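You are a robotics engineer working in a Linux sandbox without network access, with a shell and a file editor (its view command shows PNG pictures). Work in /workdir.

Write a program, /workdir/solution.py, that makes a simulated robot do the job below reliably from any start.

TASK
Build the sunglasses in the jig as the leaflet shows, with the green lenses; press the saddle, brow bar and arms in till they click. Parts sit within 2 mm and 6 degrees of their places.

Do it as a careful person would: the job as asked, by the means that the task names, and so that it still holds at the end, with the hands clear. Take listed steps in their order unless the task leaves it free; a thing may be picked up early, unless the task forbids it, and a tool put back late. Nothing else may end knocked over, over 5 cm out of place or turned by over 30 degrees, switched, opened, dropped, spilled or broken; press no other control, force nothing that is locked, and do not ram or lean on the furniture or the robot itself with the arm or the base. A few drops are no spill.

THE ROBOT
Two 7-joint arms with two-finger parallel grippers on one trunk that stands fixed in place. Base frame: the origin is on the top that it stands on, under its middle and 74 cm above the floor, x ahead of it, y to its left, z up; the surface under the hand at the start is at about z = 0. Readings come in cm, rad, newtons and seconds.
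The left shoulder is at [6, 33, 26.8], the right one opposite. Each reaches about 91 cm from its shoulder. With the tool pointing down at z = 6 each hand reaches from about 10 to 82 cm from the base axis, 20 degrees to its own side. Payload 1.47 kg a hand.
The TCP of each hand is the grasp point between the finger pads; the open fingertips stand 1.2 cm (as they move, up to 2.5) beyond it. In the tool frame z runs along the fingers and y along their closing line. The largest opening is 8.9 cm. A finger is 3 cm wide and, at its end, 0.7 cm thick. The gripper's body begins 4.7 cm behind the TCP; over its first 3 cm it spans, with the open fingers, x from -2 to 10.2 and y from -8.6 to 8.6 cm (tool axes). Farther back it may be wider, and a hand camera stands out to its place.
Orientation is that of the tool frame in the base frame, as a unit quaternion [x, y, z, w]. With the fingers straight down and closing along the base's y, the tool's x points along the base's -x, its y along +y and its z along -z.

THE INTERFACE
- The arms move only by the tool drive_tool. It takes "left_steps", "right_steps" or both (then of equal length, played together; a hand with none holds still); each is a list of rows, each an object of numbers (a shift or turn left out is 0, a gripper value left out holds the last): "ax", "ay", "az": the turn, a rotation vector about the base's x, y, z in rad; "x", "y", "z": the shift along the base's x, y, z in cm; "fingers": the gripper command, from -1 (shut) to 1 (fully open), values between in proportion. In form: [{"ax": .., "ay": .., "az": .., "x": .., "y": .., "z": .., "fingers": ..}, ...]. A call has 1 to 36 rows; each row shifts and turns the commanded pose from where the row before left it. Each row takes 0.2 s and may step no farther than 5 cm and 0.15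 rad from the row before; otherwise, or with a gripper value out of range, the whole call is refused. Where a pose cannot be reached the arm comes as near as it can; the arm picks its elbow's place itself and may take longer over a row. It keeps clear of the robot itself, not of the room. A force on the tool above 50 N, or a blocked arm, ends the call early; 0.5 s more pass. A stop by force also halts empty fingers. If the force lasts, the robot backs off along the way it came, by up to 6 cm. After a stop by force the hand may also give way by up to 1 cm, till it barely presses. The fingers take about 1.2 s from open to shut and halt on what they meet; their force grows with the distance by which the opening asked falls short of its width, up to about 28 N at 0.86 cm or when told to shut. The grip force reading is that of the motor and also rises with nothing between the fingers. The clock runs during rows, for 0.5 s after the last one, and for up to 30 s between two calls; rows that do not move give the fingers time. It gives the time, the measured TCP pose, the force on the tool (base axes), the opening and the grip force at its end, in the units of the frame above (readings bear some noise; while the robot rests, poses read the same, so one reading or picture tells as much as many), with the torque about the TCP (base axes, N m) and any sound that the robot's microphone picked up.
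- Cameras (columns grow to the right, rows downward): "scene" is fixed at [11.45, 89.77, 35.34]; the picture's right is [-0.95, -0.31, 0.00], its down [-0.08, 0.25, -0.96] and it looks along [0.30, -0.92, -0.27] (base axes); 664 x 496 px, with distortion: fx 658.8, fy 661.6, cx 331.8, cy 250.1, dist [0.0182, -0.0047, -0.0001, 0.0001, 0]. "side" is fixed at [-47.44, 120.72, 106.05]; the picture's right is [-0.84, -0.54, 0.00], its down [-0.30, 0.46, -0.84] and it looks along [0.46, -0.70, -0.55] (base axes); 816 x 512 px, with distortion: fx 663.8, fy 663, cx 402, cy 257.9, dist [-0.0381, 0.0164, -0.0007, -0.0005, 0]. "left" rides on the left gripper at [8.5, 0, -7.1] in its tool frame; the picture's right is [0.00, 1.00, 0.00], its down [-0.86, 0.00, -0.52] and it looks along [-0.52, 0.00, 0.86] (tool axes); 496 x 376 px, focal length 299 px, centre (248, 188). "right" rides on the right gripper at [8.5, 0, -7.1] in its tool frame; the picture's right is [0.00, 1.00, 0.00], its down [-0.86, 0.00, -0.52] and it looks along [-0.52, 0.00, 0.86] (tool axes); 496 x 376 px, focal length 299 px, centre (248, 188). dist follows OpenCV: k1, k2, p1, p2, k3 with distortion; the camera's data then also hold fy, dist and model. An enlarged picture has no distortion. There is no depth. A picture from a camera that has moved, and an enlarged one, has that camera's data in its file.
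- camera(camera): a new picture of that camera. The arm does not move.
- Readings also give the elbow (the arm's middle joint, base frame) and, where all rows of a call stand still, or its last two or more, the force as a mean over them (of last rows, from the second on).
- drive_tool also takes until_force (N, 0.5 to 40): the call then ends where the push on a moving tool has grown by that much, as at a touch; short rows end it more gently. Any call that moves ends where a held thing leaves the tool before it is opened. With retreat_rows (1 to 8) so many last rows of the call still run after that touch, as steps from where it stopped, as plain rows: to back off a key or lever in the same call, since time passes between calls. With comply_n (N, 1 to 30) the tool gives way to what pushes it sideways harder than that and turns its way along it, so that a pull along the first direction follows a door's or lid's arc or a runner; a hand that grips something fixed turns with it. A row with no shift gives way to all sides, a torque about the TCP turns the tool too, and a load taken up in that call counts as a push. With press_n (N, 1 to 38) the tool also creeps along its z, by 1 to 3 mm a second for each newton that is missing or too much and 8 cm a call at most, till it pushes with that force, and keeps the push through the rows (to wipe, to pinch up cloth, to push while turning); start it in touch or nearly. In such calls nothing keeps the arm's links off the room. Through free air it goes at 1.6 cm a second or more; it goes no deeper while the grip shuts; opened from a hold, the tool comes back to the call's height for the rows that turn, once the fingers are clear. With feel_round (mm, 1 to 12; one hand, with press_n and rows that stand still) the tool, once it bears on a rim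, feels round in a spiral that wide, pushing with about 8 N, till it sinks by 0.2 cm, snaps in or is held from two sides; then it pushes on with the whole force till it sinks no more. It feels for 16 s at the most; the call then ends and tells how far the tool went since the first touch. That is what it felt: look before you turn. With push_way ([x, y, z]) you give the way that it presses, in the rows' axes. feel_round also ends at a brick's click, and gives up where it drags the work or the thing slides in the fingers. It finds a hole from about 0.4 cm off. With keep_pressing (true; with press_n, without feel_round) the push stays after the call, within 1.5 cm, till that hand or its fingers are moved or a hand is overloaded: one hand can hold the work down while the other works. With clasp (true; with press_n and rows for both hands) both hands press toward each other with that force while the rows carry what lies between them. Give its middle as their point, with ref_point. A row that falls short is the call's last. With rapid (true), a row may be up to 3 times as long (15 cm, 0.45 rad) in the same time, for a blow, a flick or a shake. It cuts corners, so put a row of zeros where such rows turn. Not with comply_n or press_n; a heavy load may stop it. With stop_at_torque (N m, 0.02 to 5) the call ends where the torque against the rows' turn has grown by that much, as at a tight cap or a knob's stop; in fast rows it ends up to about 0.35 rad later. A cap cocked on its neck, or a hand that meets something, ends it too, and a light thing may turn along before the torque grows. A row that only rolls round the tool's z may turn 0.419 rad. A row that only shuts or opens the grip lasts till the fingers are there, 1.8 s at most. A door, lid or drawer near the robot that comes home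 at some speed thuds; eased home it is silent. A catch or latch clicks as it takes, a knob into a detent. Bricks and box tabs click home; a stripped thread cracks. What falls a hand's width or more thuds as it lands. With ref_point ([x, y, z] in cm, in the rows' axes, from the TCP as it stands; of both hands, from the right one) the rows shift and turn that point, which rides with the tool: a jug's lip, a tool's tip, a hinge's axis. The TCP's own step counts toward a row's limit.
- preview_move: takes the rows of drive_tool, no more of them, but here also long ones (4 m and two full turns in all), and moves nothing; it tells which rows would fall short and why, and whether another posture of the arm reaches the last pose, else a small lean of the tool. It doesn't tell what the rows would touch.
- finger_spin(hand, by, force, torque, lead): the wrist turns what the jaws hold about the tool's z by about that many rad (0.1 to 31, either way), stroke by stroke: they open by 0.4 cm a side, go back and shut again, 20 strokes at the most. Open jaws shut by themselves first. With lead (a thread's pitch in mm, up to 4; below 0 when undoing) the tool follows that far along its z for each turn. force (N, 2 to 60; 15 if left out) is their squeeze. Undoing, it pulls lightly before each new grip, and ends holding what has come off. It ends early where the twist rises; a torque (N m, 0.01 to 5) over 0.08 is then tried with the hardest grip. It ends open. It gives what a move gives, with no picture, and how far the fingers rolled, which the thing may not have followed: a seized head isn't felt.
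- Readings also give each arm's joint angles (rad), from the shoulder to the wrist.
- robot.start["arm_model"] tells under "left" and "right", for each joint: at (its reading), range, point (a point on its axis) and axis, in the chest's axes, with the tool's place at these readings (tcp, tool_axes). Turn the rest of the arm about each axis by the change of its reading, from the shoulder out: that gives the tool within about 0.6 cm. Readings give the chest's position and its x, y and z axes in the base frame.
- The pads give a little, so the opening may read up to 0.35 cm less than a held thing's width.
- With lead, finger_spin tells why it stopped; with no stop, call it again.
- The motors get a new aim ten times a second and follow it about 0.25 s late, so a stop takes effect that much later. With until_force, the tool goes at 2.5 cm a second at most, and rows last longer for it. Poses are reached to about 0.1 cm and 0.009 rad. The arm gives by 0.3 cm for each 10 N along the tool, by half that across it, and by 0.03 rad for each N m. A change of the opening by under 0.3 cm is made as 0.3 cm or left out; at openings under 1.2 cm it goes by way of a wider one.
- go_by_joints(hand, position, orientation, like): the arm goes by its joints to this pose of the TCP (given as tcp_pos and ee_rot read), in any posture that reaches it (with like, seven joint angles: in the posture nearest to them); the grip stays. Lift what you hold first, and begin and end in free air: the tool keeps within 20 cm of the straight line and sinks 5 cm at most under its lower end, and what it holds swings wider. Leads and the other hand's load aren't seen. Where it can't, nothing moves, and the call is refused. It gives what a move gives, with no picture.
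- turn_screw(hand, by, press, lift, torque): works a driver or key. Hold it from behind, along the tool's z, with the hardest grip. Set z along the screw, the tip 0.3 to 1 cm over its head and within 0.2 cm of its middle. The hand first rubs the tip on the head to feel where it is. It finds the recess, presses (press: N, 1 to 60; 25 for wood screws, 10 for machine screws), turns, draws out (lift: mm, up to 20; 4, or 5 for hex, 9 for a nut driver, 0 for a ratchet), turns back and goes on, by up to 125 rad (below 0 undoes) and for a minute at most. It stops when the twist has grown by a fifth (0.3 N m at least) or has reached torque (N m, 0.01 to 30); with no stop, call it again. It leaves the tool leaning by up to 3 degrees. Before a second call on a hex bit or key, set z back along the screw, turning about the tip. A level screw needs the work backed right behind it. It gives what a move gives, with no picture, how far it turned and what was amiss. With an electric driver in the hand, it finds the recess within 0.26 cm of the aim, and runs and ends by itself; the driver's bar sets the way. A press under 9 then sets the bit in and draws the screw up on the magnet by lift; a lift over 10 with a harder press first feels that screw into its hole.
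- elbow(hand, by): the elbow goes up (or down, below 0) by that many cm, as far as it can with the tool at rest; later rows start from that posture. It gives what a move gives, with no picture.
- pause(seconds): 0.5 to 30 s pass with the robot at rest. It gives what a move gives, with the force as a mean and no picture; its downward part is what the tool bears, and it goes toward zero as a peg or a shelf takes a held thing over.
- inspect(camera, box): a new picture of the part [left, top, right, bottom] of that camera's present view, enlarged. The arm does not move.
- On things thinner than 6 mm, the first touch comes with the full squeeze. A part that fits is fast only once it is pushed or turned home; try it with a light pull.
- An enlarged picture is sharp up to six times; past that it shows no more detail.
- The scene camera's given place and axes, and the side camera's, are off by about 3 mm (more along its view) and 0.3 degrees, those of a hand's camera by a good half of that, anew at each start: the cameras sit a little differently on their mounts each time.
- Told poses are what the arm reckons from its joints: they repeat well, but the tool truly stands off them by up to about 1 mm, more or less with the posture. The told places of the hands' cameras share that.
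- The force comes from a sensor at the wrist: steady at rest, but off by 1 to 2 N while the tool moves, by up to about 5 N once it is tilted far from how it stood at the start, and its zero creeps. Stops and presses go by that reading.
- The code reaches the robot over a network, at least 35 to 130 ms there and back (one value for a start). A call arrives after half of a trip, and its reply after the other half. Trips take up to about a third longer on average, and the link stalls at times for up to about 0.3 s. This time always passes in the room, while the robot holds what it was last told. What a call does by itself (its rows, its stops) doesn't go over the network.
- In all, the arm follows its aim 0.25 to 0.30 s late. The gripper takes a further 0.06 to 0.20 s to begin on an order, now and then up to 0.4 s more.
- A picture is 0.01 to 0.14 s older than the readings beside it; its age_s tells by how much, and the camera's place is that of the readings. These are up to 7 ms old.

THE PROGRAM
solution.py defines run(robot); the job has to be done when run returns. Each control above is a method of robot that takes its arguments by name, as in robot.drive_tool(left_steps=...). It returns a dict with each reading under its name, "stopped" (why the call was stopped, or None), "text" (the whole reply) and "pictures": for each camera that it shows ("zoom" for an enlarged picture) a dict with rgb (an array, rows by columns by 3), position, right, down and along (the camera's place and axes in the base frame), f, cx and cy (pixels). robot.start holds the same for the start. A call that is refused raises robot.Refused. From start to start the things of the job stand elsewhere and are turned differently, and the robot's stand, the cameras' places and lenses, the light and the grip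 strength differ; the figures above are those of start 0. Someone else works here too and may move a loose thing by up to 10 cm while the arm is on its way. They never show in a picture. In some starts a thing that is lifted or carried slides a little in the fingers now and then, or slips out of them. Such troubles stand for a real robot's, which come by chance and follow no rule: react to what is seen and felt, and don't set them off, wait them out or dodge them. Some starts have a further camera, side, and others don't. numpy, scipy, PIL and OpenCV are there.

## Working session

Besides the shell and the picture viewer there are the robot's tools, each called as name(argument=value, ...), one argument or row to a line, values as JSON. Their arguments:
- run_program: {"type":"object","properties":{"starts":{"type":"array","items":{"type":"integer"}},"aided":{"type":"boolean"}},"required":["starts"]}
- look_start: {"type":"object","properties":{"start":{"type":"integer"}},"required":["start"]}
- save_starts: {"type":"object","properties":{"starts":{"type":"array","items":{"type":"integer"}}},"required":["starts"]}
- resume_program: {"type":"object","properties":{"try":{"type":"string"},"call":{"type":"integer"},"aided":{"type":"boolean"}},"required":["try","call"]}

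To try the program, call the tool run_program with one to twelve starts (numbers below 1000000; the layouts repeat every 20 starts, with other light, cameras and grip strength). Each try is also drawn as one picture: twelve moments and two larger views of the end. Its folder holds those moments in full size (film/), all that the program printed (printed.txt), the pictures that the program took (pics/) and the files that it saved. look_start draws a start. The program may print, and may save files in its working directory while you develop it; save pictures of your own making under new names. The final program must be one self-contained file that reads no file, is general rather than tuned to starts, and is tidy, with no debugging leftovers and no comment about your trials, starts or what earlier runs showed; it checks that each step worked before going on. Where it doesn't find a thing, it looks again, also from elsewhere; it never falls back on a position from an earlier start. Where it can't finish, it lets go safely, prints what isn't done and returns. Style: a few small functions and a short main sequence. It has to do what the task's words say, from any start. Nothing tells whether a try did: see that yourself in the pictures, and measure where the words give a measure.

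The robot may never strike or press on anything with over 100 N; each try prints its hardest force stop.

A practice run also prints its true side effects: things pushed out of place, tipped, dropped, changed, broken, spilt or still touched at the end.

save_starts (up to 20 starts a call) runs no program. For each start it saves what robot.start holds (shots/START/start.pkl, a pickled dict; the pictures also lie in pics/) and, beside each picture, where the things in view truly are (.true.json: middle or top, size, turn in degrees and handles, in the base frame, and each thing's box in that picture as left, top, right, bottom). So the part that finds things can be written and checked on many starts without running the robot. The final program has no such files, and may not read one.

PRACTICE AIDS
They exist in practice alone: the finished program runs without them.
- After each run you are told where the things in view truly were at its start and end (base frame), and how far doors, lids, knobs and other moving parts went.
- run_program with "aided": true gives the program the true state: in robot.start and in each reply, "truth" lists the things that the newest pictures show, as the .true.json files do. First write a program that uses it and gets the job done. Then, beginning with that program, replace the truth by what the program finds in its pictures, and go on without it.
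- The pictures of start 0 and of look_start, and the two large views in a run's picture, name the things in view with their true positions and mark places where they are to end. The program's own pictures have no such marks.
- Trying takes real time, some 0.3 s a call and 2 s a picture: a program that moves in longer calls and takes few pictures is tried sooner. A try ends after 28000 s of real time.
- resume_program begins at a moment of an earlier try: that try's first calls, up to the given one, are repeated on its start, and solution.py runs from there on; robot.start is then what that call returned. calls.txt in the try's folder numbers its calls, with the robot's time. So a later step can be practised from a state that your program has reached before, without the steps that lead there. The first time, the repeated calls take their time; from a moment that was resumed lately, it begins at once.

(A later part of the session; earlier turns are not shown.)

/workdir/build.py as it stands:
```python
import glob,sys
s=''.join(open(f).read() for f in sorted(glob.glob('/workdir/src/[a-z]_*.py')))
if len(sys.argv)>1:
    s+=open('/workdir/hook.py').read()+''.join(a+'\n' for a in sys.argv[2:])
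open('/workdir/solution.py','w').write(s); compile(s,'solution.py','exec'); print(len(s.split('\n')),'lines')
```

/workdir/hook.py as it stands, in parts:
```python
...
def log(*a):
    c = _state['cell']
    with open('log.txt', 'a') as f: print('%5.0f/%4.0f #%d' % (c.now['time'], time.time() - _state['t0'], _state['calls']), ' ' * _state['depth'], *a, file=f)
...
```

```bash
cd /workdir && cat > sh.sh <<'E'
#!/bin/bash
# sh.sh run "awk-cond on n"
grep -E "grasp|INJECT|TROUBLE|None|width|seen|push_over|>>" $(ls -d runs/$1* | head -1)/log.txt | sed -e 's/^ *[0-9]*\/ *[0-9]* //' -e 's/array//g' -e 's/  */ /g' -e 's/\[ /[/g' -e 's/!!!!! TROUBLE the/!!/' -e "s/, 'low/ low/" -e "s/', ([^)]*))$//" -e "s/; cp [^[]*/ /" -e "s/drive_tool {'until_force': \([0-9]*\)} stopped in/uf\1/" -e 's/ (\(left\|right\) hand)//' -e "s/\(('grasp[^']*'\).*/\1/" | grep -v "injected" | awk "/INJECT/{n++} ${2:-1}" | cut -c1-${W:-110}
E
chmod +x sh.sh; ./sh.sh 063 "n==4||n==8"
```

```text
#290 INJECT drop at [29.28 -1.97 10.2 ]
#310 seen d030_lens [0.0, 0.0] NONE
#326 seen d036_lens [0.0, 0.52] (([29.46, -0. , 3.52]) low 1.37', '')
#326 left grasp -1 w0.26 open 1.66 tilt 0 
#333 width 0.24
#335 ('grasp 6 w0.22'
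#341 seen d038_lens [0.62] (([34.98, -0.45, 15.04]) low 13.11
#341 !! green lens has shifted in the fingers
#347 ('grasp 5 w0.22'
#353 seen d039_lens [0.59] (([35.07, 1.8 , 14.64]) low 12.63
#353 !! green lens has shifted in the fingers
#359 None
#362 >> uf3 row 18: FORCE [22. -0.04 6.7 ] [0.6 0.4 0.7]
#365 !! green lens could not be gripped in a way that suits its seat
#373 seen d040_lens [0.0, 0.79] (([19.6 , -0.35, 0.07]) low -0.08
#373 left grasp 17 w4.96 open 5.66 tilt 29 
#387 width 4.84
#389 >> drive_tool {} stopped in row 5: the held thing left the tool [19.29 0.76 9. ] [0.8 -0.1 -0.1]
#389 !! green lens slipped out of the fingers
#400 seen d043_lens [0.0, 0.78] (([21.04, -0.12, 0.07]) low -0.06', '')
#400 right grasp 15 w4.96 open 5.66 tilt 30 
#404 !! green lens is no longer where it was seen
#413 seen d045_lens [0.0, 0.82] (([23.65, -5.33, 0.19]) low 0.01
#413 right grasp 15 w4.96 open 5.66 tilt 30 
#428 width 4.92
#430 ('grasp 0 w0.22'
#431 >> go_by_joints {} stopped: the held thing left the tool [28.94 -4.19 13.22] [-0.4 -0.1 0.1]
#431 !! green lens slipped out of the fingers
#441 seen d048_lens [0.0, 0.73] (([19.54, -6.26, 0.02]) low -0.10', '')
#441 right grasp -1 w5.09 open 5.79 tilt 0 
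#453 >> drive_tool {} stopped in row 1: the held thing left the tool [19.26 -6.08 2.2 ] [1. 0.8 1.9]
#454 >> drive_tool {} stopped in row 1: the held thing left the tool [19.29 -5.9 2.51] [-0.3 -0.2 0.2]
#456 !! fingers missed the green lens
#465 seen d050_lens [0.75] (([20.11, -5.93, 0.03]) low -0.11
#465 right grasp -1 w5.24 open 5.94 tilt 0 
#479 width 5.16
#480 >> drive_tool {} stopped in row 5: the held thing left the tool [19.65 -5.8 2.54] [0.2 0.3 1.6]
#480 !! green lens slipped out of the fingers
#491 seen d053_lens [0.0, 0.72] (([20.59, -5.66, 0.11]) low -0.02', '')
#491 right grasp 16 w4.96 open 5.66 tilt 30 
#503 >> drive_tool {} stopped in row 1: the held thing left the tool [19.9 -5.07 2.64] [0. 0.2 2.3]
#504 width 4.88
#506 ('grasp 0 w0.22'
#512 seen d055_lens [0.82] (([35.01, -2.33, 14.65]) low 13.57
#515 seen d056_lens [0.76] (([35. , -2.33, 14.66]) low 13.59
#517 width 0.2
#720 INJECT drop at [31.93 -1.9 10.23]
#732 seen d081_lens [0.0, 0.81] (([33.8 , -1.88, 1.52]) low 1.38', '')
#732 push_over_edge green lens
#737 >> uf2 row 6: FORCE [33.8 -5.37 3.86] [-0.1 0. 0.3]
#745 seen d083_lens [0.0, 0.8] (([33.84, 11.83, 0.89]) low -0.13', '')
#745 left grasp -1 w4.02 open 4.72 tilt 0 
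#759 >> drive_tool {} stopped in row 1: the held thing left the tool [33.81 12.41 2.46] [0.3 -0.5 0.5]
#761 !! fingers missed the green lens
#770 seen d085_lens [0.76] (([33.73, 11.98, 0.84]) low -0.17
#770 left grasp -1 w3.79 open 4.49 tilt 0 
#784 width 3.8
#786 None
#789 >> uf3 row 17: FORCE [19.96 0. 2.75] [0. -0.4 1.2]
#792 !! green lens could not be gripped in a way that suits its seat
#800 seen d087_lens [0.79] (([20.01, -1.13, 0.14]) low -0.01
#800 left grasp 24 w4.96 open 5.66 tilt 29 
#814 width 4.92
#816 ('grasp 0 w0.22'
#822 seen d089_lens [0.71] (([35.04, 1.33, 13.59]) low 11.89
#825 seen d090_lens [0.76] (([35.05, 1.34, 13.6 ]) low 11.91
#827 >> drive_tool {} stopped in row 1: the held thing left the tool [35.02 -0.08 15.87] [-0.2 0.3 0.7]
#827 width 0.2
```

```bash
cd /workdir && ls runs/063_start160 | grep -vE "^(d|r|b)[0-9]|state" ; ls runs/063_start160/film | head -20; grep -E " jig \[.* leaf" runs/063_start160/log.txt | sed 's/.*#\([0-9]*\).*leaf/\1/' | tr '\n' ';' | cut -c1-900; python build.py dev "TRIES=20"
```

```text
calls.txt
film
film.png
log.txt
pics
printed.txt
solution.py
00_0s.png
01_52s.png
02_94s.png
03_153s.png
04_214s.png
05_332s.png
06_463s.png
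07_672s.png
08_789s.png
09_974s.png
10_1137s.png
11_1382s.png
95 [54.  1. -2.] -59.0 75.0;163 [54.  1. -2.] -59.0 75.0;216 [54.  1. -2.] -59.0 75.0;243 [54.  1. -2.] -59.0 74.0;296 [54.  1. -2.] -59.0 75.0;347 [54.  1.  2.] -59.0 75.0;359 [54.  1. -2.] -59.0 75.0;369 [54.  1. -2.] -59.0 75.0;394 [54.  1. -2.] -59.0 75.0;409 [54.  1. -2.] -59.0 75.0;435 [54.  1. -2.] -59.0 75.0;461 [54.  1. -2.] -59.0 75.0;485 [54.  1. -2.] -59.0 75.0;537 [54.  1. -2.] -59.0 75.0;563 [54.  1. -2.] -59.0 75.0;619 [54.  1. -2.] -59.0 75.0;673 [54.  1. -2.] -59.0 75.0;726 [54.  1. -2.] -59.0 75.0;766 [54.  1. -2.] -59.0 75.0;796 [54.  1. -2.] -59.0 75.0;
2019 lines
```

run_program(
  starts=[209,207,217,172,306,312,315,316,303,304],
)

```text
start 209: the program ran to its end; ended at 471 s after 343 calls; force stops 0; side effects: none; picture: runs/064_start209/film.png
truly, at the start (base frame, cm): frame front middle [24.3, 29.0, 3.1], turned -93.0 degrees; green lens middle [20.0, -16.5, 3.4], turned -92.0 degrees; green lens middle [31.6, -17.0, 3.4], turned -92.0 degrees; nose saddle middle [40.3, 35.1, 1.5], turned 106.0 degrees; brow bar middle [31.7, 28.6, 2.9], turned -93.0 degrees; temple arm middle [28.3, -27.0, 3.2], turned -92.0 degrees; temple arm middle [28.1, -33.2, 3.2], turned -92.0 degrees; yellow lens middle [37.4, -17.2, 3.4], turned -92.0 degrees; sunglasses leaflet middle [58.5, 2.1, 13.3], turned -90.0 degrees; yellow lens middle [25.8, -16.8, 3.4], turned -92.0 degrees; frame jig middle [30.9, 0.5, 2.9], turned -90.0 degrees; left sunglasses parts board middle [31.2, 28.7, 2.1], turned -93.0 degrees; right sunglasses parts board middle [28.5, -25.0, 2.1], turned -92.0 degrees
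truly, at the end (base frame, cm): frame front middle [25.5, 0.5, 3.7], turned -90.0 degrees; green lens middle [25.0, 3.9, 4.1], turned 90.0 degrees; green lens middle [25.0, -2.9, 4.1], turned -90.0 degrees; nose saddle middle [25.2, 0.5, 4.2], turned -90.0 degrees; brow bar middle [24.9, 0.5, 5.9], turned -90.0 degrees; temple arm middle [32.2, 7.4, 5.2], turned -90.0 degrees; temple arm middle [32.2, -6.4, 5.2], turned -90.0 degrees; yellow lens middle [25.8, -16.8, 3.4], turned -92.0 degrees; yellow lens middle [37.4, -17.2, 3.4], turned -92.0 degrees; right sunglasses parts board middle [28.6, -25.0, 2.1], turned -92.0 degrees; left sunglasses parts board middle [31.2, 28.7, 2.1], turned -92.0 degrees
END [1, 1, 1, 1, 1, 1, 1] 343 calls 4 clicks

start 207: the program ran to its end; ended at 495 s after 345 calls; force stops 0; side effects: none; picture: runs/064_start207/film.png
truly, at the start (base frame, cm): frame front middle [24.4, 26.6, 3.1], turned -91.0 degrees; green lens middle [21.6, -23.5, 3.4], turned -89.0 degrees; green lens middle [33.2, -23.2, 3.4], turned -89.0 degrees; nose saddle middle [40.8, 18.9, 1.5], turned -178.0 degrees; brow bar middle [31.9, 26.4, 2.9], turned -91.0 degrees; temple arm middle [30.5, -33.4, 3.2], turned -89.0 degrees; temple arm middle [30.7, -39.6, 3.2], turned -89.0 degrees; yellow lens middle [39.0, -23.1, 3.4], turned -89.0 degrees; yellow lens middle [27.4, -23.3, 3.4], turned -89.0 degrees; sunglasses leaflet middle [56.6, -0.9, 13.3], turned -88.0 degrees; left sunglasses parts board middle [31.4, 26.4, 2.1], turned -91.0 degrees; right sunglasses parts board middle [30.6, -31.4, 2.1], turned -89.0 degrees; frame jig middle [30.9, -4.5, 2.9], turned -90.0 degrees
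truly, at the end (base frame, cm): frame front middle [25.5, -4.5, 3.7], turned -90.0 degrees; green lens middle [25.0, -1.0, 4.1], turned 90.0 degrees; green lens middle [25.0, -7.9, 4.1], turned -90.0 degrees; nose saddle middle [25.2, -4.5, 4.2], turned -89.0 degrees; brow bar middle [24.9, -4.5, 5.9], turned -90.0 degrees; temple arm middle [32.2, 2.4, 5.2], turned -90.0 degrees; temple arm middle [32.2, -11.3, 5.2], turned -90.0 degrees; yellow lens middle [27.4, -23.3, 3.4], turned -89.0 degrees; yellow lens middle [39.0, -23.0, 3.4], turned -89.0 degrees; left sunglasses parts board middle [31.3, 26.5, 2.1], turned -90.0 degrees; right sunglasses parts board middle [30.6, -31.4, 2.1], turned -89.0 degrees; frame jig middle [30.9, -4.5, 2.9], turned -90.0 degrees
END [1, 1, 1, 1, 1, 1, 1] 345 calls 4 clicks

start 217: the program ran to its end; ended at 494 s after 377 calls; force stops 0; side effects: none; picture: runs/064_start217/film.png
truly, at the start (base frame, cm): frame front middle [31.2, 14.9, 0.5], turned -170.0 degrees; green lens middle [23.2, -19.7, 3.4], turned -80.0 degrees; green lens middle [34.6, -17.6, 3.4], turned -80.0 degrees; nose saddle middle [33.1, 22.5, 1.5], turned 81.0 degrees; brow bar middle [37.8, 30.0, 2.9], turned -96.0 degrees; temple arm middle [33.5, -28.1, 3.2], turned -80.0 degrees; temple arm middle [34.7, -34.2, 3.2], turned -80.0 degrees; yellow lens middle [40.3, -16.5, 3.4], turned -80.0 degrees; yellow lens middle [28.9, -18.6, 3.4], turned -80.0 degrees; left sunglasses parts board middle [37.3, 30.0, 2.1], turned -96.0 degrees; right sunglasses parts board middle [33.3, -26.1, 2.1], turned -80.0 degrees; sunglasses leaflet middle [62.0, -6.8, 13.3], turned -91.0 degrees; frame jig middle [35.9, 0.5, 2.9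], turned -90.0 degrees
truly, at the end (base frame, cm): frame front middle [30.5, 0.5, 3.7], turned -90.0 degrees; green lens middle [29.9, 4.0, 4.1], turned 90.0 degrees; green lens middle [29.9, -2.9, 4.1], turned -90.0 degrees; nose saddle middle [30.2, 0.5, 4.2], turned -90.0 degrees; brow bar middle [29.9, 0.5, 5.9], turned -90.0 degrees; temple arm middle [37.2, 7.4, 5.2], turned -90.0 degrees; temple arm middle [37.2, -6.3, 5.2], turned -90.0 degrees; yellow lens middle [28.8, -18.6, 3.4], turned -79.0 degrees; yellow lens middle [40.2, -16.5, 3.4], turned -79.0 degrees; right sunglasses parts board middle [33.2, -26.1, 2.1], turned -79.0 degrees; left sunglasses parts board middle [37.1, 30.1, 2.1], turned -96.0 degrees
END [1, 1, 1, 1, 1, 1, 1] 377 calls 4 clicks

start 172: the program ran to its end; ended at 529 s after 385 calls; force stops 0; side effects: none; picture: runs/064_start172/film.png
truly, at the start (base frame, cm): frame front middle [37.4, 17.9, 1.0], turned -148.0 degrees; green lens middle [24.7, -24.3, 3.4], turned -74.0 degrees; green lens middle [35.9, -21.2, 3.4], turned -74.0 degrees; nose saddle middle [26.6, 26.6, 1.5], turned 157.0 degrees; brow bar middle [30.1, 30.4, 2.9], turned -64.0 degrees; temple arm middle [35.8, -31.8, 3.2], turned -74.0 degrees; temple arm middle [37.5, -37.7, 3.2], turned -74.0 degrees; yellow lens middle [41.5, -19.6, 3.4], turned -74.0 degrees; yellow lens middle [30.3, -22.7, 3.4], turned -74.0 degrees; right sunglasses parts board middle [35.4, -29.8, 2.1], turned -74.0 degrees; frame jig middle [35.9, 0.5, 2.9], turned -90.0 degrees; sunglasses leaflet middle [62.6, 1.6, 13.3], turned -91.0 degrees; left sunglasses parts board middle [29.7, 30.2, 2.1], turned -64.0 degrees
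truly, at the end (base frame, cm): frame front middle [30.5, 0.5, 3.7], turned -90.0 degrees; green lens middle [30.0, -2.9, 4.1], turned -90.0 degrees; green lens middle [30.0, 3.9, 4.1], turned 90.0 degrees; nose saddle middle [30.2, 0.5, 4.2], turned -91.0 degrees; brow bar middle [29.9, 0.5, 5.9], turned -90.0 degrees; temple arm middle [37.2, 7.4, 5.2], turned -90.0 degrees; temple arm middle [37.2, -6.3, 5.2], turned -90.0 degrees; yellow lens middle [30.3, -22.7, 3.4], turned -74.0 degrees; yellow lens middle [41.4, -19.6, 3.4], turned -74.0 degrees; left sunglasses parts board middle [29.6, 30.2, 2.1], turned -64.0 degrees; right sunglasses parts board middle [35.3, -29.8, 2.1], turned -74.0 degrees
END [1, 1, 1, 1, 1, 1, 1] 385 calls 4 clicks

start 306: the program ran to its end; ended at 656 s after 455 calls; force stops 0; side effects: none; picture: runs/064_start306/film.png
truly, at the start (base frame, cm): frame front middle [30.9, 39.1, 3.1], turned -87.0 degrees; green lens middle [26.2, -6.6, 3.4], turned -103.0 degrees; green lens middle [37.6, -9.1, 3.4], turned -103.0 degrees; nose saddle middle [49.1, 33.5, 1.5], turned 99.0 degrees; brow bar middle [38.3, 39.5, 2.9], turned -87.0 degrees; temple arm middle [32.5, -18.4, 3.2], turned -103.0 degrees; temple arm middle [31.2, -24.4, 3.2], turned -103.0 degrees; yellow lens middle [43.2, -10.3, 3.4], turned -103.0 degrees; yellow lens middle [31.9, -7.8, 3.4], turned -103.0 degrees; right sunglasses parts board middle [33.1, -16.5, 2.1], turned -103.0 degrees; left sunglasses parts board middle [37.8, 39.5, 2.1], turned -87.0 degrees; frame jig middle [35.9, 10.5, 2.9], turned -90.0 degrees; sunglasses leaflet middle [62.9, 15.2, 13.3], turned -91.0 degrees
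truly, at the end (base frame, cm): frame front middle [30.4, 10.5, 3.7], turned -90.0 degrees; green lens middle [29.9, 13.9, 4.1], turned 90.0 degrees; green lens middle [29.9, 7.0, 4.1], turned -90.0 degrees; nose saddle middle [30.1, 10.5, 4.2], turned -90.0 degrees; brow bar middle [29.9, 10.5, 5.9], turned -90.0 degrees; temple arm middle [37.1, 17.4, 5.2], turned -89.0 degrees; temple arm middle [37.1, 3.6, 5.2], turned -90.0 degrees; yellow lens middle [31.9, -7.9, 3.4], turned -102.0 degrees; right sunglasses parts board middle [33.0, -16.5, 2.1], turned -102.0 degrees; yellow lens middle [43.2, -10.3, 3.4], turned -102.0 degrees; left sunglasses parts board middle [37.8, 39.5, 2.1], turned -87.0 degrees; frame jig middle [35.8, 10.4, 2.9], turned -90.0 degrees
Trouble: the green lens could not be gripped in a way that suits its seat
Trouble: the nose saddle could not be gripped in a way that suits its seat
END [1, 1, 1, 1, 1, 1, 1] 455 calls 4 clicks

start 312: the program ran to its end; ended at 537 s after 401 calls; force stops 0; side effects: none; picture: runs/064_start312/film.png
truly, at the start (base frame, cm): frame front middle [37.4, 17.9, 1.0], turned -148.0 degrees; green lens middle [24.7, -24.3, 3.4], turned -74.0 degrees; green lens middle [35.9, -21.2, 3.4], turned -74.0 degrees; nose saddle middle [26.6, 26.6, 1.5], turned 157.0 degrees; brow bar middle [30.1, 30.4, 2.9], turned -64.0 degrees; temple arm middle [35.8, -31.8, 3.2], turned -74.0 degrees; temple arm middle [37.5, -37.7, 3.2], turned -74.0 degrees; yellow lens middle [41.5, -19.6, 3.4], turned -74.0 degrees; yellow lens middle [30.3, -22.7, 3.4], turned -74.0 degrees; sunglasses leaflet middle [62.6, 1.6, 13.3], turned -91.0 degrees; frame jig middle [35.9, 0.5, 2.9], turned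 -90.0 degrees; right sunglasses parts board middle [35.4, -29.8, 2.1], turned -74.0 degrees; left sunglasses parts board middle [29.7, 30.2, 2.1], turned -64.0 degrees
truly, at the end (base frame, cm): frame front middle [30.4, 0.5, 3.7], turned -90.0 degrees; green lens middle [29.9, 3.9, 4.1], turned 90.0 degrees; green lens middle [29.9, -2.9, 4.1], turned -90.0 degrees; nose saddle middle [30.2, 0.5, 4.2], turned -90.0 degrees; brow bar middle [29.9, 0.5, 5.9], turned -90.0 degrees; temple arm middle [37.1, 7.4, 5.2], turned -90.0 degrees; temple arm middle [37.2, -6.3, 5.2], turned -90.0 degrees; yellow lens middle [30.2, -22.8, 3.4], turned -74.0 degrees; yellow lens middle [41.4, -19.6, 3.4], turned -74.0 degrees; left sunglasses parts board middle [29.7, 30.2, 2.1], turned -64.0 degrees; right sunglasses parts board middle [35.3, -29.8, 2.1], turned -74.0 degrees
END [1, 1, 1, 1, 1, 1, 1] 401 calls 4 clicks

start 315: the program ran to its end; ended at 524 s after 363 calls; force stops 0; side effects: none; picture: runs/064_start315/film.png
truly, at the start (base frame, cm): frame front middle [30.3, 37.8, 3.1], turned -96.0 degrees; green lens middle [28.1, -15.5, 3.4], turned -86.0 degrees; green lens middle [39.6, -14.7, 3.4], turned -86.0 degrees; nose saddle middle [32.4, 19.6, 0.6], turned 54.0 degrees; brow bar middle [36.0, 34.4, 2.9], turned -93.0 degrees; temple arm middle [37.4, -25.1, 3.2], turned -86.0 degrees; temple arm middle [37.8, -31.2, 3.2], turned -86.0 degrees; yellow lens middle [33.8, -15.1, 3.4], turned -86.0 degrees; yellow lens middle [45.4, -14.3, 3.4], turned -86.0 degrees; right sunglasses parts board middle [37.4, -23.1, 2.1], turned -86.0 degrees; frame jig middle [35.9, 5.5, 2.9], turned -90.0 degrees; left sunglasses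 parts board middle [35.5, 34.5, 2.1], turned -93.0 degrees; sunglasses leaflet middle [62.9, 5.5, 13.3], turned -90.0 degrees
truly, at the end (base frame, cm): frame front middle [30.5, 5.5, 3.7], turned -90.0 degrees; green lens middle [30.0, 8.9, 4.1], turned 90.0 degrees; green lens middle [30.0, 2.0, 4.1], turned -90.0 degrees; nose saddle middle [30.2, 5.5, 4.2], turned -90.0 degrees; brow bar middle [29.9, 5.5, 5.9], turned -90.0 degrees; temple arm middle [37.2, 12.3, 5.2], turned -90.0 degrees; temple arm middle [37.2, -1.4, 5.2], turned -90.0 degrees; yellow lens middle [33.8, -15.1, 3.4], turned -86.0 degrees; yellow lens middle [45.3, -14.3, 3.4], turned -86.0 degrees; left sunglasses parts board middle [35.3, 34.5, 2.1], turned -93.0 degrees; right sunglasses parts board middle [37.3, -23.1, 2.1], turned -86.0 degrees; frame jig middle [35.9, 5.5, 2.9], turned -90.0 degrees
END [1, 1, 1, 1, 1, 1, 1] 363 calls 4 clicks

start 316: the program ran to its end; ended at 506 s after 355 calls; force stops 0; side effects: none; picture: runs/064_start316/film.png
truly, at the start (base frame, cm): frame front middle [22.3, 30.9, 3.1], turned 96.0 degrees; green lens middle [29.0, -18.2, 3.4], turned -84.0 degrees; nose saddle middle [26.9, 14.7, 0.9], turned 18.0 degrees; brow bar middle [28.2, 28.8, 2.9], turned -89.0 degrees; temple arm middle [27.2, -28.6, 3.2], turned -84.0 degrees; temple arm middle [27.8, -34.8, 3.2], turned -84.0 degrees; sunglasses leaflet middle [52.9, 0.5, 13.3], turned -90.0 degrees; yellow lens middle [34.8, -17.6, 3.4], turned -84.0 degrees; yellow lens middle [23.3, -18.8, 3.4], turned -84.0 degrees; left sunglasses parts board middle [27.7, 28.8, 2.1], turned -89.0 degrees; frame jig middle [25.9, 0.5, 2.9], turned -90.0 degrees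; right sunglasses parts board middle [27.1, -26.6, 2.1], turned -84.0 degrees
truly, at the end (base frame, cm): frame front middle [20.5, 0.5, 3.7], turned -90.0 degrees; green lens middle [20.0, 3.9, 4.1], turned 90.0 degrees; green lens middle [19.9, -3.0, 4.1], turned -90.0 degrees; nose saddle middle [20.2, 0.5, 4.2], turned -91.0 degrees; brow bar middle [19.9, 0.5, 5.9], turned -90.0 degrees; temple arm middle [27.2, 7.3, 5.2], turned -90.0 degrees; temple arm middle [27.2, -6.4, 5.2], turned -90.0 degrees; yellow lens middle [23.0, -18.8, 3.4], turned -84.0 degrees; yellow lens middle [34.6, -17.6, 3.4], turned -84.0 degrees; left sunglasses parts board middle [27.6, 28.8, 2.1], turned -89.0 degrees; right sunglasses parts board middle [26.9, -26.6, 2.1], turned -84.0 degrees
END [1, 1, 1, 1, 1, 1, 1] 355 calls 4 clicks

start 303: the program ran to its end; ended at 617 s after 437 calls; force stops 0; side effects: none; picture: runs/064_start303/film.png
truly, at the start (base frame, cm): frame front middle [39.7, 24.9, 1.9], turned -172.0 degrees; green lens middle [26.6, -8.3, 3.4], turned -86.0 degrees; green lens middle [38.2, -7.4, 3.4], turned -86.0 degrees; nose saddle middle [31.3, 37.2, 1.5], turned -5.0 degrees; brow bar middle [37.0, 38.5, 2.9], turned -83.0 degrees; temple arm middle [36.1, -17.8, 3.2], turned -86.0 degrees; temple arm middle [36.6, -23.9, 3.2], turned -86.0 degrees; yellow lens middle [44.0, -7.0, 3.4], turned -86.0 degrees; left sunglasses parts board middle [36.5, 38.5, 2.1], turned -83.0 degrees; yellow lens middle [32.4, -7.8, 3.4], turned -86.0 degrees; right sunglasses parts board middle [36.1, -15.8, 2.1], turned -86.0 degrees; sunglasses leaflet middle [62.7, 9.7, 13.3], turned -88.0 degrees; frame jig middle [35.9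, 10.5, 2.9], turned -90.0 degrees
truly, at the end (base frame, cm): frame front middle [30.4, 10.5, 3.7], turned -90.0 degrees; green lens middle [29.9, 7.0, 4.1], turned -90.0 degrees; green lens middle [29.9, 13.9, 4.1], turned 90.0 degrees; nose saddle middle [30.2, 10.5, 4.2], turned -90.0 degrees; brow bar middle [29.9, 10.5, 5.9], turned -90.0 degrees; temple arm middle [37.1, 17.3, 5.2], turned -90.0 degrees; temple arm middle [37.1, 3.6, 5.2], turned -90.0 degrees; yellow lens middle [32.3, -7.8, 3.4], turned -85.0 degrees; right sunglasses parts board middle [36.0, -15.7, 2.1], turned -85.0 degrees; yellow lens middle [43.9, -6.9, 3.4], turned -85.0 degrees; left sunglasses parts board middle [36.5, 38.5, 2.1], turned -83.0 degrees; frame jig middle [35.8, 10.5, 2.9], turned -90.0 degrees
Trouble: the green lens could not be gripped in a way that suits its seat
END [1, 1, 1, 1, 1, 1, 1] 437 calls 4 clicks

start 304: the program ran to its end; ended at 486 s after 352 calls; force stops 0; side effects: none; picture: runs/064_start304/film.png
truly, at the start (base frame, cm): frame front middle [26.5, 28.4, 3.1], turned -93.0 degrees; green lens middle [18.8, -22.6, 3.4], turned -90.0 degrees; green lens middle [30.4, -22.6, 3.4], turned -90.0 degrees; nose saddle middle [37.9, 29.8, 1.5], turned 9.0 degrees; brow bar middle [33.9, 28.0, 2.9], turned -93.0 degrees; temple arm middle [27.6, -32.8, 3.2], turned -90.0 degrees; temple arm middle [27.6, -39.0, 3.2], turned -90.0 degrees; yellow lens middle [36.2, -22.6, 3.4], turned -90.0 degrees; sunglasses leaflet middle [56.7, -9.3, 13.3], turned -89.0 degrees; yellow lens middle [24.6, -22.6, 3.4], turned -90.0 degrees; left sunglasses parts board middle [33.4, 28.0, 2.1], turned -93.0 degrees; right sunglasses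 parts board middle [27.7, -30.8, 2.1], turned -90.0 degrees; frame jig middle [30.9, -4.5, 2.9], turned -90.0 degrees
truly, at the end (base frame, cm): frame front middle [25.5, -4.5, 3.7], turned -90.0 degrees; green lens middle [25.0, -1.1, 4.1], turned 90.0 degrees; green lens middle [24.9, -7.9, 4.1], turned -90.0 degrees; nose saddle middle [25.2, -4.5, 4.2], turned -90.0 degrees; brow bar middle [24.9, -4.5, 5.9], turned -90.0 degrees; temple arm middle [32.2, 2.3, 5.2], turned -90.0 degrees; temple arm middle [32.2, -11.3, 5.2], turned -90.0 degrees; yellow lens middle [24.6, -22.6, 3.4], turned -90.0 degrees; yellow lens middle [36.2, -22.5, 3.4], turned -90.0 degrees; left sunglasses parts board middle [33.4, 28.0, 2.1], turned -93.0 degrees; right sunglasses parts board middle [27.7, -30.7, 2.1], turned -90.0 degrees; frame jig middle [30.9, -4.5, 2.9], turned -90.0 degrees; sunglasses leaflet middle [56.7, -9.3, 13.3], turned -89.0 degrees
END [1, 1, 1, 1, 1, 1, 1] 352 calls 4 clicks
```

```bash
cd /workdir && cp -r src src_ok5 && ls && wc -l src/* && ./sh.sh 064_start303 | head -80
```

```text
__pycache__
build.py
collect.py
dev.py
ds.py
e1.py
e_tmp.py
ed.py
gen_drops.py
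hook.py
lg.sh
meas.py
mont.py
off.py
pics
pl.sh
pr.sh
rec.py
runs
sh.sh
shots
show.py
solution.py
src
src_ok1
src_ok2
src_ok3
src_ok4
src_ok5
start0
t_a.py
t_all.py
t_arm.py
t_arm2.py
t_board.py
t_col.py
t_dark.py
t_dd.py
t_dl.py
t_dr.py
t_find.py
t_frame.py
t_gap.py
t_green.py
t_green2.py
t_hand.py
t_jig.py
t_jig2.py
t_lens.py
t_lens2.py
t_lg.py
t_m.py
t_m2.py
t_mount.py
t_mount2.py
t_p.py
t_p2.py
t_pd.py
t_plan.py
t_poses.py
t_q.py
t_r.py
t_sil.py
t_sl.py
t_st.py
t_sv.py
t_v.py
t_w.py
t_wb.py
three.txt
tr.py
two.txt
v
vis.py
x_lens.txt
x_lens2.txt
x_lens3.txt
x_lens4.txt
x_lens5.txt
x_lens6.txt
x_lens7.txt
x_lens8.txt
x_press.txt
x_where.txt
xp.py
  200 src/a_geometry.py
  104 src/b_parts.py
  190 src/c_fit.py
   70 src/d_arm.py
  148 src/e_hand.py
  213 src/f_route.py
  148 src/g_find.py
  320 src/h_grasp.py
  208 src/i_look.py
  240 src/j_steps.py
 1841 total
#29 seen d002_front [0.0, 0.57] (([39.67, 24.88, 1.94]) low 0.04', '')
#35 seen d004_saddle [0.0, 0.76] (([31.3 , 37.17, 1.57]) low 1.27', '')
#39 seen d005_front [0.67] (([39.68, 24.87, 1.95]) low 0.04
#39 left grasp 0 w0.69 open 2.09 tilt 0 
#45 width 0.68
#62 >> uf3 row 4: FORCE [29.94 10.4 6.61] [-0.1 0.2 -0.2]
#81 seen d011_lens [0.76] (([26.57, -8.32, 3.42]) low 1.52
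#81 right grasp 0 w0.22 open 1.62 tilt 0 
#87 width 0.2
#103 >> uf3 row 13: FORCE [29.92 7.04 6.77] [-0.3 0. 0.6]
#117 seen d017_lens [0.79] (([38.13, -7.42, 3.38]) low 1.47
#117 right grasp 1 w0.22 open 1.62 tilt 1 
#123 width 0.2
#132 None
#137 >> uf3 row 18: FORCE [21.98 3.99 4.54] [-0.4 -0.5 0.9]
#140 !! green lens could not be gripped in a way that suits its seat
#148 seen d020_lens [0.0, 0.83] (([24.11, 3.98, 0.2 ]) low 0.05
#148 right grasp 15 w4.96 open 5.66 tilt 29 
#162 width 4.91
#164 ('grasp 0 w0.22'
#170 seen d022_lens [0.77] (([34.99, -1.24, 13.6 ]) low 11.89
#173 seen d023_lens [0.8] (([35. , -1.27, 13.64]) low 11.95
#175 >> drive_tool {} stopped in row 1: the held thing left the tool [34.98 0.16 15.85] [0.9 1.3 0.5]
#175 width 0.2
#191 >> uf3 row 13: FORCE [29.93 14.01 6.75] [-0.3 0.1 1. ]
#203 seen d028_saddle [0.83] (([31.32, 37.21, 1.55]) low 1.24
#203 left grasp 5 w1.02 open 2.42 tilt 42 
#210 width 1.0
#226 >> uf3 row 4: FORCE [32.86 10.37 6.97] [-0.3 -0.5 0.2]
#241 >> uf3 row 4: FORCE [32.83 10.46 6.97] [-0.1 -0.3 0. ]
#245 >> drive_tool {'press_n': 10.0, 'feel_round': 2} the left tool went since the first touch: [-0.04, -0.08,
#269 >> drive_tool {} heard: snap [28.42 10.28 8.15] [-0.9 0.6 23.4]
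#279 seen d036_bar [0.79] (([37. , 38.48, 2.91]) low 1.99
#279 left grasp 1 w0.70 open 2.10 tilt 0 
#285 width 0.68
#302 >> uf3 row 4: FORCE [29.83 10.43 8.72] [0.1 0. 0.1]
#328 >> drive_tool {} heard: snap [28.58 10.51 8.86] [-1. -0.2 9.3]
#338 seen d042_arm [0.82] (([36.48, -23.88, 3.15]) low 1.73
#338 right grasp 7 w0.44 open 1.84 tilt 30 
#344 width 0.44
#363 >> uf3 row 6: FORCE [34.99 3.62 8.1 ] [-0.4 -0.4 1. ]
#382 >> drive_tool {} heard: snap [31.95 2.41 8.79] [-1.6 -0.7 7.3]
#392 seen d048_arm [0.78] (([35.95, -17.69, 3.16]) low 1.72
#392 right grasp 7 w0.44 open 1.84 tilt 30 
#398 width 0.44
#414 >> uf3 row 6: FORCE [35.05 17.34 8.08] [-0.2 0.1 1.3]
#429 >> drive_tool {} heard: snap [31.97 16.02 8.78] [-1.2 1.3 8.3]
```

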